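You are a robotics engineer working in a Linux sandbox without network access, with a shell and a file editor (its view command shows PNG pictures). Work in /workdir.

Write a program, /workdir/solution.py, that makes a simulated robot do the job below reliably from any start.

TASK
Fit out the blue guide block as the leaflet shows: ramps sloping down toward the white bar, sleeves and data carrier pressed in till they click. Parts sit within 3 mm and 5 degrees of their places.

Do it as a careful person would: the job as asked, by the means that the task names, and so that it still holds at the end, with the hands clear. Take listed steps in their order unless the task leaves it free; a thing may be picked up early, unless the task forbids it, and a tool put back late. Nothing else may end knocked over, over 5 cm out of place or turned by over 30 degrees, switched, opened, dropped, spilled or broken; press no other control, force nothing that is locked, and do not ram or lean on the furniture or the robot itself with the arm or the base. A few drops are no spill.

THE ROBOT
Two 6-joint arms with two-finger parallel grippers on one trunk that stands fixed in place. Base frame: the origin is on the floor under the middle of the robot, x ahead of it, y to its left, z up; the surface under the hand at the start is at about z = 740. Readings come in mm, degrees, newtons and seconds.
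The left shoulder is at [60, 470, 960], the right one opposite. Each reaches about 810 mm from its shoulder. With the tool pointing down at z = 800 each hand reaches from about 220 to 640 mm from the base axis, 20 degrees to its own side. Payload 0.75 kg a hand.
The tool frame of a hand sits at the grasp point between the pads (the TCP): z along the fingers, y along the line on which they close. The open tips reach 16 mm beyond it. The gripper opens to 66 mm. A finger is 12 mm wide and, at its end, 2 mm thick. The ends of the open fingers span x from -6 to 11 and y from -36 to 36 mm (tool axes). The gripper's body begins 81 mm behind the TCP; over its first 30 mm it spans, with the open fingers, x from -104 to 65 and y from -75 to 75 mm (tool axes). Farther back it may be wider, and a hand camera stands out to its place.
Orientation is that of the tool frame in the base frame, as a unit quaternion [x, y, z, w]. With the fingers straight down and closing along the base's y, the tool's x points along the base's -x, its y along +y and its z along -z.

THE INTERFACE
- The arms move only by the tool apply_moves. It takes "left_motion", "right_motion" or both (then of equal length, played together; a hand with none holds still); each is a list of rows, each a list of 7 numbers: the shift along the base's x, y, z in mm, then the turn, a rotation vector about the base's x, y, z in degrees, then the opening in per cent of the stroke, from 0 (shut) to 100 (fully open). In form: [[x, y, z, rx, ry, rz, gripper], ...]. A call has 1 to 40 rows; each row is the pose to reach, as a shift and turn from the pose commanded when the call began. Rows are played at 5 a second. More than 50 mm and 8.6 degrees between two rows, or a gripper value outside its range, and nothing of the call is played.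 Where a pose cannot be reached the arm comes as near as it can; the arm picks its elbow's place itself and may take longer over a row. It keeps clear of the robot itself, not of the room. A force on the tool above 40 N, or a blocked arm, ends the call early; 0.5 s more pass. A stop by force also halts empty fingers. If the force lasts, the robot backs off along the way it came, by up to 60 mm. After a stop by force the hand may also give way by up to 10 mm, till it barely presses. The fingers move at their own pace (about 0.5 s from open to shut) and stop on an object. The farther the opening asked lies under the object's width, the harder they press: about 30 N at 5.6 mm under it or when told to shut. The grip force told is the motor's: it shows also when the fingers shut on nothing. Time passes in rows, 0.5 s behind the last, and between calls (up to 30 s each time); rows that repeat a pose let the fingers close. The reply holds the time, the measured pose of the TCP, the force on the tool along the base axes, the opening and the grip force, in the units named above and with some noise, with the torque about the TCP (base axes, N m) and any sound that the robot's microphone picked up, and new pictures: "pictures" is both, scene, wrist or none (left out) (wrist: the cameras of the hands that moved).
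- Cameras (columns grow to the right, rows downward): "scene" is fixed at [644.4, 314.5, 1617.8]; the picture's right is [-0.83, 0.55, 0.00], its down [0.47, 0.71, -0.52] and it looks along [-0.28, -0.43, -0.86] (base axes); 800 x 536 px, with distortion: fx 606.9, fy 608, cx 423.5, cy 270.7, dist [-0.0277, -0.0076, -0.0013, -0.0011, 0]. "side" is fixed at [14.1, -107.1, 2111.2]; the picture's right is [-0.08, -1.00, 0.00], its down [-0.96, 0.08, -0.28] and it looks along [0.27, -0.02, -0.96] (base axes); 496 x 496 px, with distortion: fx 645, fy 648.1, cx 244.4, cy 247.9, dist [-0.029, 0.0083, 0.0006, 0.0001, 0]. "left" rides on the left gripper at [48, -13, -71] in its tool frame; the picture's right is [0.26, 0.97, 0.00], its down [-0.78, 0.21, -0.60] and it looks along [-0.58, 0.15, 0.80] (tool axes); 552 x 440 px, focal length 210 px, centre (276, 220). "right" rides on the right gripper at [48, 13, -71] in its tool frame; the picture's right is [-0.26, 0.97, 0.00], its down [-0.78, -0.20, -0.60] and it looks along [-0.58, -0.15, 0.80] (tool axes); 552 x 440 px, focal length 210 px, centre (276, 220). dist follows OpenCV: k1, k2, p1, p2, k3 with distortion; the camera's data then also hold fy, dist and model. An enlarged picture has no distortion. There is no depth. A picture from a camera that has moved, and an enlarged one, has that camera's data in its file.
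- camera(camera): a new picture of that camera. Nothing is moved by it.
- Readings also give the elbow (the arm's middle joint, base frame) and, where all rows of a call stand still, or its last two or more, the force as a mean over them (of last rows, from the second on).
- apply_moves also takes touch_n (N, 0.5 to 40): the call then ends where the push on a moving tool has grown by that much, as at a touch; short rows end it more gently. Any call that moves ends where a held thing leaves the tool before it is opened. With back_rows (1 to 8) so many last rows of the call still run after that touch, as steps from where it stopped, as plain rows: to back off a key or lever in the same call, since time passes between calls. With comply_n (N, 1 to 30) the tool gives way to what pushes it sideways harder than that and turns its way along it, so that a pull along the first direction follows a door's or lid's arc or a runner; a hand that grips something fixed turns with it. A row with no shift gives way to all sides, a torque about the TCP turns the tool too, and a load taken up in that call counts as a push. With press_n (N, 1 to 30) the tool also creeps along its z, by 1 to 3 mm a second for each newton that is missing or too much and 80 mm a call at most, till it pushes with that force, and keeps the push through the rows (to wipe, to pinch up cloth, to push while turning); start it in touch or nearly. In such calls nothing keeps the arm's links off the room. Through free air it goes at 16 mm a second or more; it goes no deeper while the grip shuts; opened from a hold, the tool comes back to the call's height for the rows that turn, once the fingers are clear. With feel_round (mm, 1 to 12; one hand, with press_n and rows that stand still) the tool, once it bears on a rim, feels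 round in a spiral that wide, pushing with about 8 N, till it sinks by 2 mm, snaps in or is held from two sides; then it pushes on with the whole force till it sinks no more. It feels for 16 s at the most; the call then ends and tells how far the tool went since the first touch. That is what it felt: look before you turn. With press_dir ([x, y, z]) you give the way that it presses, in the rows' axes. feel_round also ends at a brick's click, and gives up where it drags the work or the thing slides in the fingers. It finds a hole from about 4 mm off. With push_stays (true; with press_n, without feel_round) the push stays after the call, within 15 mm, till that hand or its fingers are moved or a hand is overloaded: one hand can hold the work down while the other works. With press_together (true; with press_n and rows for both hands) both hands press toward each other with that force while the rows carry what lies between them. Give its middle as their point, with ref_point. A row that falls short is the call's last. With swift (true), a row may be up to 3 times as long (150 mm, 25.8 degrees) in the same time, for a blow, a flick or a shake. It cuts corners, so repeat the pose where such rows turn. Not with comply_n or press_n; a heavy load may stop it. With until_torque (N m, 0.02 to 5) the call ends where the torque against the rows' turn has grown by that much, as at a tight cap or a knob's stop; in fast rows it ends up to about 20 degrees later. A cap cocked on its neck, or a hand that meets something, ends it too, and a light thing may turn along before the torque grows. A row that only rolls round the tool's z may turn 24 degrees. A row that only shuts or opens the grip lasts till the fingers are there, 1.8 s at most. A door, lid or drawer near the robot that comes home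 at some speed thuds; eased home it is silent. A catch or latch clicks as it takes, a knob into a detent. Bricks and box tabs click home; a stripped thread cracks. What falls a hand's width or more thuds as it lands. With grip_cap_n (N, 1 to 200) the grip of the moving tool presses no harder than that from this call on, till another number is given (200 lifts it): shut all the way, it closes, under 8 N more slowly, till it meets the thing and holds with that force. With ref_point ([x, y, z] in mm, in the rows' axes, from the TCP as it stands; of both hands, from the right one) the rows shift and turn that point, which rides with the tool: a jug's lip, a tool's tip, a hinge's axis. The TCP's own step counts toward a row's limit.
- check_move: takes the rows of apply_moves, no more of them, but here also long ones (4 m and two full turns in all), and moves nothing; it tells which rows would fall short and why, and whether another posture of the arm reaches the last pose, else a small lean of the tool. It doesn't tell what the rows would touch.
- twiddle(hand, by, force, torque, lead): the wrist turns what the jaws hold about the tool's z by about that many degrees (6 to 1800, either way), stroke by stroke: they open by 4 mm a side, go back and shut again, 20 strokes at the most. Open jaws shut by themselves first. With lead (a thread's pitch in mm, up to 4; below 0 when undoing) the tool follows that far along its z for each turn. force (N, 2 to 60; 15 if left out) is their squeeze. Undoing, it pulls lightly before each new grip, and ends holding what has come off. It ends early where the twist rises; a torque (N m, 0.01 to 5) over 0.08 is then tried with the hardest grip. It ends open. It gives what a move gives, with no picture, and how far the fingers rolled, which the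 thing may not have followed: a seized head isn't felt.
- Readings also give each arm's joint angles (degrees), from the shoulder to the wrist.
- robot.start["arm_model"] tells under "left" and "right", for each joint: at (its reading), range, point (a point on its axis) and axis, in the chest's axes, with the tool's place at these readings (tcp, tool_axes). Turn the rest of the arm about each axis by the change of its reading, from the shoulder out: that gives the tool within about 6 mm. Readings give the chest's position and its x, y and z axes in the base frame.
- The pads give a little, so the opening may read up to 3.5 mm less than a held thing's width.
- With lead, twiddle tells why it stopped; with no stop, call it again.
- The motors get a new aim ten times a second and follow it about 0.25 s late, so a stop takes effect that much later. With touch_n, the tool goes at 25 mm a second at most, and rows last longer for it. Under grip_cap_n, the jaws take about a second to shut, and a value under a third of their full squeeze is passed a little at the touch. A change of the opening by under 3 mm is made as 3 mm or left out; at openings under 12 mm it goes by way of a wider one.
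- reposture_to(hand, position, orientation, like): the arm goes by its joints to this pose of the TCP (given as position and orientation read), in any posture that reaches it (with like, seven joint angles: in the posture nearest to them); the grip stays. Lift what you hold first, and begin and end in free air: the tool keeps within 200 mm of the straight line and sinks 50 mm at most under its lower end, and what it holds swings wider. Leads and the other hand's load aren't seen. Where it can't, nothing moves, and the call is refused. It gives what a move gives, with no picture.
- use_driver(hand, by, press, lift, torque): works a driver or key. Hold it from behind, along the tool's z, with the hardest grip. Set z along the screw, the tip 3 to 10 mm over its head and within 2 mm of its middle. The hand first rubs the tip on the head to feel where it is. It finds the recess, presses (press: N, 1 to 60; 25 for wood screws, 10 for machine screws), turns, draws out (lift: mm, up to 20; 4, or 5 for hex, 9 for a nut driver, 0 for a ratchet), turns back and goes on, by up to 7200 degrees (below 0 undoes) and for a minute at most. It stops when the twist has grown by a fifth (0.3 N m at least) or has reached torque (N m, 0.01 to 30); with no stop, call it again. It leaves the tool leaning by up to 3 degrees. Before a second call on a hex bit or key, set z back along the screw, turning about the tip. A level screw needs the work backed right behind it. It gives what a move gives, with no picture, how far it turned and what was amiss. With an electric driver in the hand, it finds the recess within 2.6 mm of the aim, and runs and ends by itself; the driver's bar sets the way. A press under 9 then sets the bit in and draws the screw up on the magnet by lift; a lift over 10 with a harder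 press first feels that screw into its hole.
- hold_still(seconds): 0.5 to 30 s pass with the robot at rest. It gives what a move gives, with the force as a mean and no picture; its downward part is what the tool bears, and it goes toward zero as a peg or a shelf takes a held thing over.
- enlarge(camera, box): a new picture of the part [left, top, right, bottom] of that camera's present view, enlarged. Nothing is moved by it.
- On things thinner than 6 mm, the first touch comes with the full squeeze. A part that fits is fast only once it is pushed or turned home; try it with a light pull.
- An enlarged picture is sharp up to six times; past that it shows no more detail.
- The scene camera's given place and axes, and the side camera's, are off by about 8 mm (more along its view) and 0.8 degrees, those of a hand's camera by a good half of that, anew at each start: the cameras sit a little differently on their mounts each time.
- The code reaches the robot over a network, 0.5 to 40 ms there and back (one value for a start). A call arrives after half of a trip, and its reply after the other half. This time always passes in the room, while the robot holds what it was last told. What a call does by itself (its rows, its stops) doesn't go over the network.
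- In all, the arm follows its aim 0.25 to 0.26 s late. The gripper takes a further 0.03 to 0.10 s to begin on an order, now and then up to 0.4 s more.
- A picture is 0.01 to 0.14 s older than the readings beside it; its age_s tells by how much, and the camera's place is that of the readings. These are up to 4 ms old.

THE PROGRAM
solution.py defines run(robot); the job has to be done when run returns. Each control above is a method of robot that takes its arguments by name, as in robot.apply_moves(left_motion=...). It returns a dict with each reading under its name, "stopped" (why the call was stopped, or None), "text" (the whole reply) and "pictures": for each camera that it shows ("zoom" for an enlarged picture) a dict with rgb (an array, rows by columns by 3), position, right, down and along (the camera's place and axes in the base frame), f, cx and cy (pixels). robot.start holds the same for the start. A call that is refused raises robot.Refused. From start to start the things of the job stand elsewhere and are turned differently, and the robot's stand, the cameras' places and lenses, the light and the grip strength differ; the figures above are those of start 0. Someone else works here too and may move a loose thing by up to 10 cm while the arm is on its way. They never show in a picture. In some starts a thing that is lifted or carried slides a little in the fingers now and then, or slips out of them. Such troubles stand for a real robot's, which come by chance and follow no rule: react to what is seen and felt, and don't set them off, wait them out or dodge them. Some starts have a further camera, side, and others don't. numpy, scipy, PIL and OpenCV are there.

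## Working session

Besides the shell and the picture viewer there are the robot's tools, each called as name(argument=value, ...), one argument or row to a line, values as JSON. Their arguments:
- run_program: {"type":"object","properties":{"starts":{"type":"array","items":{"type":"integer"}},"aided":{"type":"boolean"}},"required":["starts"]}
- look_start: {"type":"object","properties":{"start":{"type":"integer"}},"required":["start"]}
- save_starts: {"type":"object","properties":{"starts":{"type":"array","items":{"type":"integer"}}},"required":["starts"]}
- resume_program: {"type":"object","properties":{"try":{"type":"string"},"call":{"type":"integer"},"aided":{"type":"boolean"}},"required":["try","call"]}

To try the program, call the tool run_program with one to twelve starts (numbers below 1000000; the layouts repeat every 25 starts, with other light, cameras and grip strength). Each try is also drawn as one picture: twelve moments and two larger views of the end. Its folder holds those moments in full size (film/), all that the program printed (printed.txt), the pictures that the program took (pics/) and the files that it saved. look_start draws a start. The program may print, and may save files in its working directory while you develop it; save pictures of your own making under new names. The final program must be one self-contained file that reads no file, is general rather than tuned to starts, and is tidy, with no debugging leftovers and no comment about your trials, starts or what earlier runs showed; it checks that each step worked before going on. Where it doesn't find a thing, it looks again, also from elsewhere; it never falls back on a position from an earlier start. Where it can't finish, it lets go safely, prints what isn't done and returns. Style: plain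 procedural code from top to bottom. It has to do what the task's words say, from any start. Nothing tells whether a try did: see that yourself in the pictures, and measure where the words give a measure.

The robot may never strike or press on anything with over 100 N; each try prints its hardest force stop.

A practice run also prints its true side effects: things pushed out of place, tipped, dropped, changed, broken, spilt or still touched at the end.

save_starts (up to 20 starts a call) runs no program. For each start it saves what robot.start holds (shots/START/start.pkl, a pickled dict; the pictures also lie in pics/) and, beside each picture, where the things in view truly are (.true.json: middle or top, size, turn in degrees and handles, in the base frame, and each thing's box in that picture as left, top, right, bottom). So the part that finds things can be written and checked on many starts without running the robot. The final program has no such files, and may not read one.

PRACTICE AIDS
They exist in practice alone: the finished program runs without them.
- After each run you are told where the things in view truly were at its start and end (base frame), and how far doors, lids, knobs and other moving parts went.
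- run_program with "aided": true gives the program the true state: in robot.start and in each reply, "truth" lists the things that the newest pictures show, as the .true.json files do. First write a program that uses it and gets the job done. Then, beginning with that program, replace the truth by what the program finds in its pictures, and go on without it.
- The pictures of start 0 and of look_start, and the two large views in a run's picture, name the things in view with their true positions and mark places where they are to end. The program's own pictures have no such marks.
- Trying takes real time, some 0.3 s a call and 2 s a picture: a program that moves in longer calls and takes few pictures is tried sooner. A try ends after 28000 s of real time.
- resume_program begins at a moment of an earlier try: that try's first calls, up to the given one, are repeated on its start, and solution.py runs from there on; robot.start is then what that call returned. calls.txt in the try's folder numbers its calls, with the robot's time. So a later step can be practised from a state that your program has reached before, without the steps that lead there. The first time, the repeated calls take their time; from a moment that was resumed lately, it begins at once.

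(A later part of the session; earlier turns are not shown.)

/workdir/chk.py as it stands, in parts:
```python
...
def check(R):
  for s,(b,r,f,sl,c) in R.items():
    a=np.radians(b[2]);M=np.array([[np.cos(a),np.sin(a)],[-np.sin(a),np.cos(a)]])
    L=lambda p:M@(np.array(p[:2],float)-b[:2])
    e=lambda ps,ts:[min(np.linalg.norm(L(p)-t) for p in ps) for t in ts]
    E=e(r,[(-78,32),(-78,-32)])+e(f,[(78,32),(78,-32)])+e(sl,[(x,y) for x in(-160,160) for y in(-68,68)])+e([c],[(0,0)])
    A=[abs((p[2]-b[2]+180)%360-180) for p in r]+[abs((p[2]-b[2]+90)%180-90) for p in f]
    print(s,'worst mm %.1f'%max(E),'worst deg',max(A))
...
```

View /workdir/my/sb2.png

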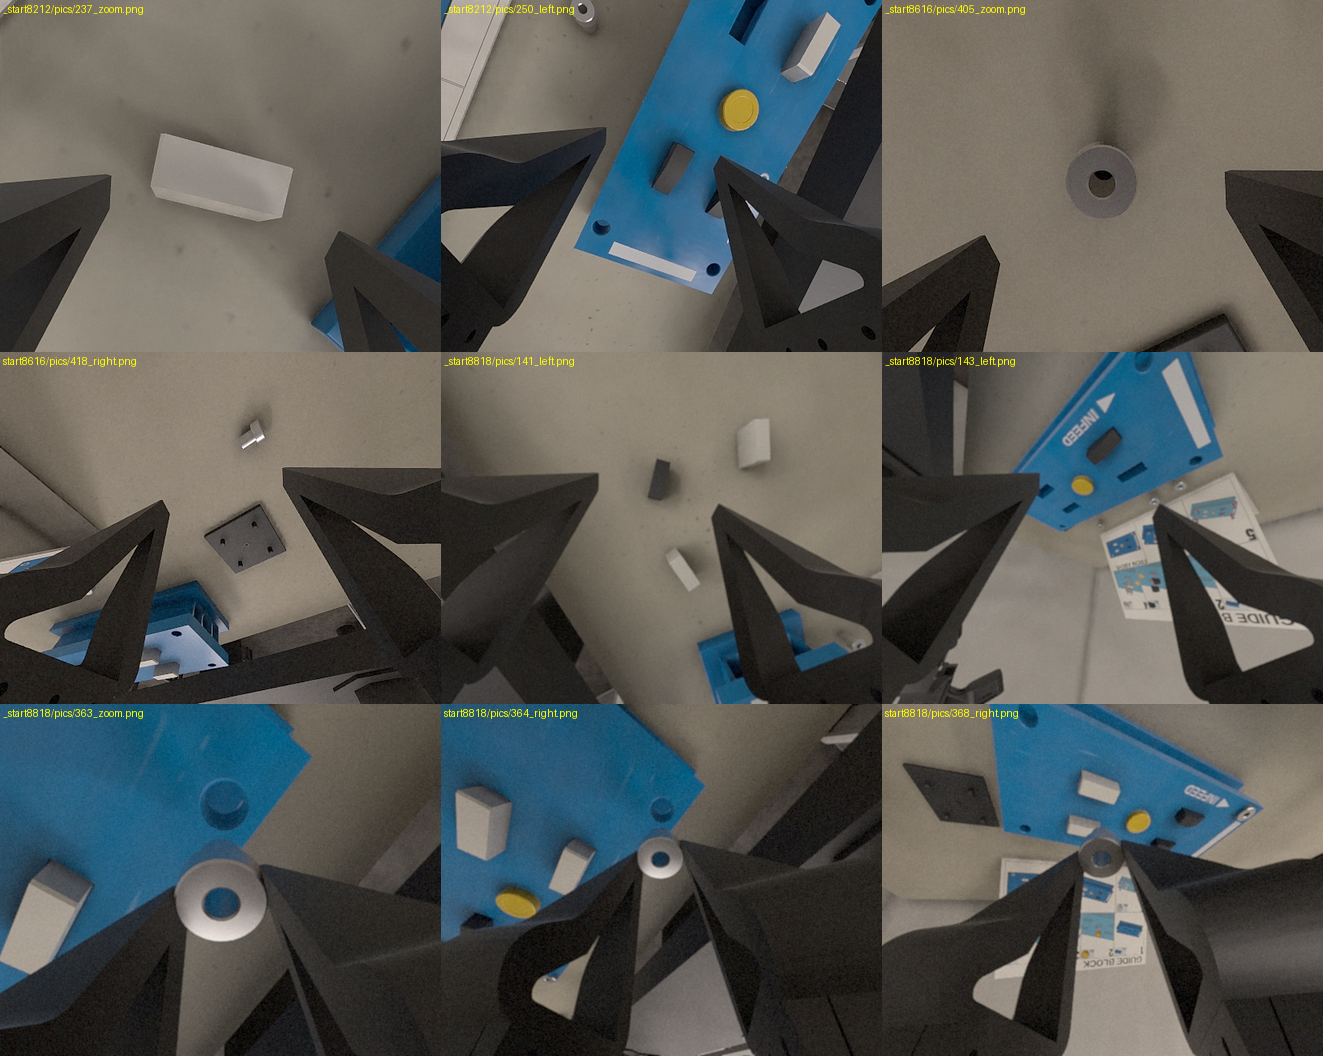

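run_program(
  starts=[8919,9020,9121,9222,9323,9424],
)

```text
start 8919: the program ran to its end; ended at 706 s after 413 calls; force stops 0; side effects: none; picture: runs/029_start8919/film.png
truly, at the start (base frame, mm): guide block middle [461.0, -122.0, 782.0], turned -91.0 degrees; ramp shoe middle [338.0, 159.0, 759.0], turned 104.0 degrees; ramp shoe middle [498.0, 113.0, 759.0], turned -41.0 degrees; flat shoe middle [669.0, 203.0, 759.0], turned 56.0 degrees; flat shoe middle [431.0, 147.0, 759.0], turned 91.0 degrees; bolt sleeve middle [388.0, -401.0, 753.0], turned -53.0 degrees; bolt sleeve middle [329.0, -477.0, 753.0], turned -43.0 degrees; bolt sleeve middle [281.0, -261.0, 753.0], turned -147.0 degrees; bolt sleeve middle [589.0, -269.0, 753.0], turned -108.0 degrees; data carrier middle [608.0, -414.0, 751.0], turned 148.0 degrees
truly, at the end (base frame, mm): guide block middle [461.0, -122.0, 782.0], turned -91.0 degrees; ramp shoe middle [495.0, -45.0, 824.0], turned -91.0 degrees; ramp shoe middle [431.0, -43.0, 824.0], turned -91.0 degrees; flat shoe middle [491.0, -201.0, 824.0], turned 89.0 degrees; flat shoe middle [427.0, -199.0, 824.0], turned -91.0 degrees; bolt sleeve middle [533.0, 37.0, 821.0], turned -50.0 degrees; bolt sleeve middle [397.0, 40.0, 821.0], turned 78.0 degrees; bolt sleeve middle [389.0, -280.0, 821.0], turned -159.0 degrees; bolt sleeve middle [525.0, -283.0, 821.0], turned -118.0 degrees; data carrier middle [461.0, -122.0, 824.0], turned 178.0 degrees
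The guide block is fitted out.

start 9020: the program ran to its end; ended at 725 s after 423 calls; force stops 0; side effects: none; picture: runs/029_start9020/film.png
truly, at the start (base frame, mm): guide block middle [474.0, -73.0, 782.0], turned -87.0 degrees; ramp shoe middle [697.0, 200.0, 759.0], turned -85.0 degrees; ramp shoe middle [531.0, 245.0, 759.0], turned -81.0 degrees; flat shoe middle [466.0, 216.0, 759.0], turned 2.0 degrees; flat shoe middle [612.0, 199.0, 759.0], turned 42.0 degrees; bolt sleeve middle [600.0, -191.0, 753.0], turned -21.0 degrees; bolt sleeve middle [298.0, -317.0, 753.0], turned 89.0 degrees; bolt sleeve middle [304.0, -265.0, 753.0], turned 45.0 degrees; bolt sleeve middle [623.0, -372.0, 753.0], turned 12.0 degrees; data carrier middle [475.0, -482.0, 751.0], turned 79.0 degrees
truly, at the end (base frame, mm): guide block middle [459.0, -79.0, 782.0], turned -89.0 degrees; ramp shoe middle [490.0, 0.0, 824.0], turned -89.0 degrees; ramp shoe middle [426.0, -2.0, 824.0], turned -89.0 degrees; flat shoe middle [428.0, -157.0, 824.0], turned -89.0 degrees; flat shoe middle [492.0, -156.0, 824.0], turned 91.0 degrees; bolt sleeve middle [529.0, -238.0, 821.0], turned -92.0 degrees; bolt sleeve middle [389.0, 80.0, 821.0], turned -158.0 degrees; bolt sleeve middle [525.0, 82.0, 821.0], turned 65.0 degrees; bolt sleeve middle [393.0, -240.0, 821.0], turned -45.0 degrees; data carrier middle [459.0, -79.0, 824.0], turned 128.0 degrees; green hose plug middle [330.0, 655.0, 747.0], turned 90.0 degrees; red hose plug middle [375.0, 655.0, 747.0], turned 90.0 degrees; yellow hose plug middle [420.0, 655.0, 747.0], turned 90.0 degrees
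The guide block is fitted out.

start 9121: the program ran to its end; ended at 621 s after 386 calls; force stops 0; side effects: none; picture: runs/029_start9121/film.png
truly, at the start (base frame, mm): guide block middle [425.0, -72.0, 782.0], turned -87.0 degrees; ramp shoe middle [289.0, 326.0, 759.0], turned 127.0 degrees; ramp shoe middle [454.0, 234.0, 759.0], turned -106.0 degrees; flat shoe middle [613.0, 242.0, 759.0], turned 96.0 degrees; flat shoe middle [579.0, 176.0, 759.0], turned 51.0 degrees; bolt sleeve middle [555.0, -238.0, 753.0], turned -93.0 degrees; bolt sleeve middle [295.0, -414.0, 753.0], turned -44.0 degrees; bolt sleeve middle [626.0, -472.0, 753.0], turned -97.0 degrees; bolt sleeve middle [664.0, -427.0, 753.0], turned -14.0 degrees; data carrier middle [595.0, -374.0, 751.0], turned 137.0 degrees
truly, at the end (base frame, mm): guide block middle [425.0, -72.0, 782.0], turned -87.0 degrees; ramp shoe middle [453.0, 8.0, 824.0], turned -87.0 degrees; ramp shoe middle [388.0, 4.0, 824.0], turned -87.0 degrees; flat shoe middle [398.0, -152.0, 824.0], turned 94.0 degrees; flat shoe middle [462.0, -148.0, 824.0], turned 93.0 degrees; bolt sleeve middle [367.0, -236.0, 821.0], turned -71.0 degrees; bolt sleeve middle [348.0, 84.0, 821.0], turned 86.0 degrees; bolt sleeve middle [484.0, 92.0, 821.0], turned -28.0 degrees; bolt sleeve middle [503.0, -228.0, 821.0], turned 9.0 degrees; data carrier middle [425.0, -72.0, 824.0], turned 178.0 degrees; blue hose plug middle [285.0, 655.0, 747.0], turned 90.0 degrees; green hose plug middle [330.0, 655.0, 747.0], turned 90.0 degrees; red hose plug middle [375.0, 655.0, 747.0], turned 90.0 degrees; yellow hose plug middle [420.0, 655.0, 747.0], turned 90.0 degrees
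The guide block is fitted out.

start 9222: the program ran to its end; ended at 713 s after 415 calls; force stops 0; side effects: none; picture: runs/029_start9222/film.png
truly, at the start (base frame, mm): guide block middle [460.0, -50.0, 782.0], turned -79.0 degrees; ramp shoe middle [490.0, 281.0, 759.0], turned -51.0 degrees; ramp shoe middle [523.0, 210.0, 759.0], turned -116.0 degrees; flat shoe middle [434.0, 197.0, 759.0], turned 152.0 degrees; flat shoe middle [615.0, 297.0, 759.0], turned -110.0 degrees; bolt sleeve middle [387.0, -384.0, 753.0], turned 137.0 degrees; bolt sleeve middle [521.0, -472.0, 753.0], turned -9.0 degrees; bolt sleeve middle [601.0, -444.0, 753.0], turned 56.0 degrees; bolt sleeve middle [469.0, -400.0, 761.0], turned -23.0 degrees; data carrier middle [317.0, -335.0, 751.0], turned 33.0 degrees
truly, at the end (base frame, mm): guide block middle [460.0, -50.0, 782.0], turned -79.0 degrees; ramp shoe middle [476.0, 33.0, 824.0], turned -79.0 degrees; ramp shoe middle [414.0, 21.0, 824.0], turned -79.0 degrees; flat shoe middle [443.0, -132.0, 824.0], turned 101.0 degrees; flat shoe middle [505.0, -121.0, 824.0], turned -79.0 degrees; bolt sleeve middle [363.0, 95.0, 821.0], turned -127.0 degrees; bolt sleeve middle [422.0, -220.0, 821.0], turned 32.0 degrees; bolt sleeve middle [556.0, -194.0, 821.0], turned 104.0 degrees; bolt sleeve middle [497.0, 120.0, 821.0], turned 31.0 degrees; data carrier middle [460.0, -50.0, 824.0], turned 174.0 degrees
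The guide block is fitted out.

start 9323: the program ran to its end; ended at 754 s after 444 calls; force stops 0; side effects: none; picture: runs/029_start9323/film.png
truly, at the start (base frame, mm): guide block middle [417.0, -83.0, 782.0], turned -93.0 degrees; ramp shoe middle [279.0, 210.0, 759.0], turned 50.0 degrees; ramp shoe middle [411.0, 171.0, 759.0], turned -80.0 degrees; flat shoe middle [629.0, 376.0, 759.0], turned -108.0 degrees; flat shoe middle [451.0, 235.0, 759.0], turned -10.0 degrees; bolt sleeve middle [668.0, -243.0, 753.0], turned 111.0 degrees; bolt sleeve middle [479.0, -396.0, 761.0], turned -93.0 degrees; bolt sleeve middle [305.0, -384.0, 753.0], turned -66.0 degrees; bolt sleeve middle [595.0, -245.0, 753.0], turned -92.0 degrees; data carrier middle [665.0, -448.0, 751.0], turned -53.0 degrees; leaflet middle [749.0, 63.0, 873.0], turned -73.0 degrees
truly, at the end (base frame, mm): guide block middle [417.0, -83.0, 782.0], turned -93.0 degrees; ramp shoe middle [390.0, -3.0, 824.0], turned -93.0 degrees; ramp shoe middle [454.0, -7.0, 824.0], turned -93.0 degrees; flat shoe middle [444.0, -163.0, 824.0], turned 87.0 degrees; flat shoe middle [381.0, -159.0, 824.0], turned 87.0 degrees; bolt sleeve middle [476.0, -247.0, 821.0], turned -170.0 degrees; bolt sleeve middle [358.0, 81.0, 821.0], turned -78.0 degrees; bolt sleeve middle [494.0, 73.0, 821.0], turned -9.0 degrees; bolt sleeve middle [340.0, -239.0, 821.0], turned 177.0 degrees; data carrier middle [417.0, -83.0, 824.0], turned -7.0 degrees; blue hose plug middle [285.0, 655.0, 747.0], turned 90.0 degrees; green hose plug middle [330.0, 655.0, 747.0], turned 90.0 degrees; red hose plug middle [375.0, 655.0, 747.0], turned 90.0 degrees; yellow hose plug middle [420.0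, 655.0, 747.0], turned 90.0 degrees
Setback: the sleeve is not where it was
The guide block is fitted out.

start 9424: the program ran to its end; ended at 662 s after 387 calls; force stops 0; side effects: none; picture: runs/029_start9424/film.png
truly, at the start (base frame, mm): guide block middle [368.0, -100.0, 782.0], turned -95.0 degrees; ramp shoe middle [618.0, 241.0, 759.0], turned 21.0 degrees; ramp shoe middle [462.0, 156.0, 759.0], turned -49.0 degrees; flat shoe middle [629.0, 141.0, 759.0], turned -134.0 degrees; flat shoe middle [518.0, 236.0, 759.0], turned 169.0 degrees; bolt sleeve middle [223.0, -271.0, 753.0], turned -61.0 degrees; bolt sleeve middle [533.0, -238.0, 753.0], turned -82.0 degrees; bolt sleeve middle [439.0, -556.0, 753.0], turned -179.0 degrees; bolt sleeve middle [298.0, -473.0, 753.0], turned 44.0 degrees; data carrier middle [558.0, -403.0, 751.0], turned 73.0 degrees; yellow hose plug middle [370.0, 605.0, 747.0], turned 90.0 degrees; red hose plug middle [325.0, 605.0, 747.0], turned 90.0 degrees; green hose plug middle [280.0, 605.0, 747.0], turned 90.0 degrees; leaflet middle [724.0, -209.0, 873.0], turned -94.0 degrees
truly, at the end (base frame, mm): guide block middle [368.0, -100.0, 782.0], turned -95.0 degrees; ramp shoe middle [407.0, -26.0, 824.0], turned -95.0 degrees; ramp shoe middle [343.0, -20.0, 824.0], turned -95.0 degrees; flat shoe middle [393.0, -181.0, 824.0], turned 85.0 degrees; flat shoe middle [330.0, -175.0, 824.0], turned 85.0 degrees; bolt sleeve middle [422.0, -266.0, 821.0], turned -15.0 degrees; bolt sleeve middle [286.0, -254.0, 821.0], turned -57.0 degrees; bolt sleeve middle [314.0, 65.0, 821.0], turned -124.0 degrees; bolt sleeve middle [449.0, 53.0, 821.0], turned 9.0 degrees; data carrier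 middle [368.0, -100.0, 824.0], turned 118.0 degrees
The guide block is fitted out.
```

```bash
cd /workdir && cat > chk2.py <<'E'
from chk import check
check({
8212:((347,-135,-99),[(391,-63,-99),(328,-53,-99)],[(368,-217,81),(305,-207,-99)],[(257,-283),(304,33),(438,13),(391,-303)],(347,-135)),
8313:((386,-93,93),[(358,-173,93),(422,-169,94)],[(349,-17,-87),(413,-14,-87)],[(462,-249),(444,70),(309,63),(327,-257)],(386,-93)),
8414:((387,-101,-88),[(353,-23,-88),(417,-22,-88)],[(422,-178,92),(357,-179,-88)],[(451,61),(460,-259),(324,-262),(315,57)],(387,-101)),
8515:((381,-132,84),[(341,-206,84),(405,-212,84)],[(357,-51,84),(421,-57,-96)],[(432,-298),(465,21),(330,35),(297,-284)],(381,-132)),
8616:((432,-49,-100),[(414,33,-100),(477,22,-100)],[(450,-131,-100),(387,-121,80)],[(337,-195),(527,96),(393,120),(471,-219)],(432,-49)),
8717:((466,-42,-87),[(430,34,-87),(494,38,-87)],[(439,-122,93),(503,-118,93)],[(408,-206),(544,-198),(525,122),(389,114)],(466,-42)),
8818:((386,-245,-98),[(428,-172,-98),(365,-163,-98)],[(343,-318,82),(407,-327,-98)],[(341,-77),(431,-413),(296,-394),(476,-96)],(386,-245)),
8919:((461,-122,-91),[(495,-45,-91),(431,-43,-91)],[(491,-201,89),(427,-199,-91)],[(533,37),(397,40),(389,-280),(525,-283)],(461,-122)),
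9020:((459,-79,-89),[(490,0,-89),(426,-2,-89)],[(428,-157,-89),(492,-156,91)],[(529,-238),(389,80),(525,82),(393,-240)],(459,-79)),
9121:((425,-72,-87),[(453,8,-87),(388,4,-87)],[(398,-152,94),(462,-148,93)],[(367,-236),(348,84),(484,92),(503,-228)],(425,-72)),
9222:((460,-50,-79),[(476,33,-79),(414,21,-79)],[(443,-132,101),(505,-121,-79)],[(363,95),(422,-220),(556,-194),(497,120)],(460,-50)),
9323:((417,-83,-93),[(390,-3,-93),(454,-7,-93)],[(444,-163,87),(381,-159,87)],[(476,-247),(358,81),(494,73),(340,-239)],(417,-83)),
9424:((368,-100,-95),[(407,-26,-95),(343,-20,-95)],[(393,-181,85),(330,-175,85)],[(422,-266),(286,-254),(314,65),(449,53)],(368,-100)),
})
E
python chk2.py; cmp solution.py runs/029_start9424/solution.py && cmp solution.py runs/026_start7000/solution.py && echo same; grep -n "open(\|truth\|import " solution.py
python - <<'P'
import ast,re
s=open('/workdir/solution.py').read();t=ast.parse(s)
names=[n.name for n in t.body if isinstance(n,(ast.FunctionDef,ast.ClassDef))]+[x.id for n in t.body if isinstance(n,ast.Assign) for g in n.targets for x in ast.walk(g) if isinstance(x,ast.Name)]
print('unused:',[n for n in set(names) if len(re.findall(r'\b'+n+r'\b',s))<2])
P
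ls runs/029_start9323/pics | grep png | sed 's/.png//' | tr '\n' ' '
```

```text
8212 worst mm 2.3 worst deg 0
8313 worst mm 1.6 worst deg 1
8414 worst mm 1.6 worst deg 0
8515 worst mm 1.0 worst deg 0
8616 worst mm 0.8 worst deg 0
8717 worst mm 1.7 worst deg 0
8818 worst mm 0.6 worst deg 0
8919 worst mm 1.5 worst deg 0
9020 worst mm 0.8 worst deg 0
9121 worst mm 1.7 worst deg 1
9222 worst mm 1.8 worst deg 0
9323 worst mm 1.0 worst deg 0
9424 worst mm 1.0 worst deg 0
same
7:import itertools
9:import cv2
10:import numpy as np
11:from scipy.spatial import ConvexHull
12:from scipy.spatial.transform import Rotation
unused: ['run']
000_left 000_right 000_scene 000_side 006_scene 008_left 011_left 015_left 017_left 021_left 024_left 028_right 030_right 034_right 036_right 040_right 043_right 046_scene 047_zoom 048_zoom 049_zoom 051_zoom 052_zoom 053_zoom 054_zoom 056_zoom 057_zoom 058_zoom 059_zoom 060_side 061_zoom 062_zoom 063_zoom 064_zoom 070_right 072_zoom 083_zoom 084_right 094_right 095_zoom 114_left 116_zoom 127_zoom 128_left 142_left 143_zoom 148_left 150_zoom 159_zoom 160_left 177_left 178_zoom 181_left 183_zoom 192_zoom 193_left 202_right 205_zoom 216_zoom 217_right 225_right 226_zoom 231_left 233_zoom 244_zoom 245_left 255_right 257_zoom 267_zoom 268_right 276_right 277_zoom 282_right 284_zoom 287_right 288_zoom 289_zoom 290_zoom 291_zoom 292_zoom 293_zoom 294_zoom 295_zoom 296_zoom 298_zoom 299_zoom 301_zoom 304_right 306_zoom 315_zoom 316_right 327_right 328_zoom 344_right 346_zoom 354_zoom 355_right 364_left 366_zoom 376_zoom 377_left 390_left 391_zoom 409_right 411_zoom 421_zoom 422_right 432_right 433_zoom 447_right 449_zoom 459_zoom 460_right 470_right 471_zoom 485_scene 486_zoom 487_zoom 488_zoom 489_zoom 490_zoom 491_zoom 492_zoom 493_zoom 494_zoom 
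```

View /workdir/runs/029_start9323/film.png

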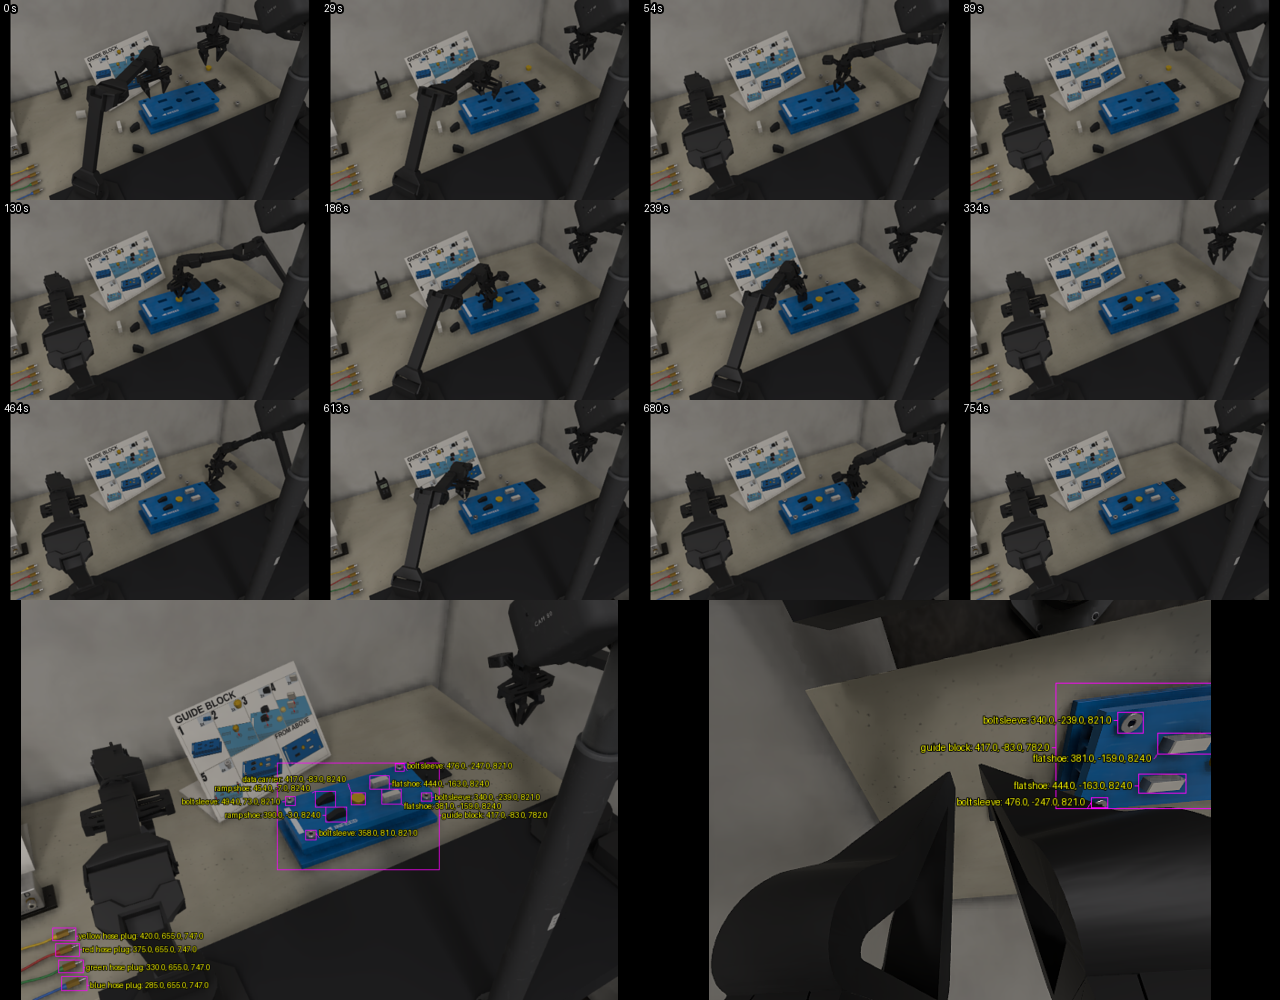

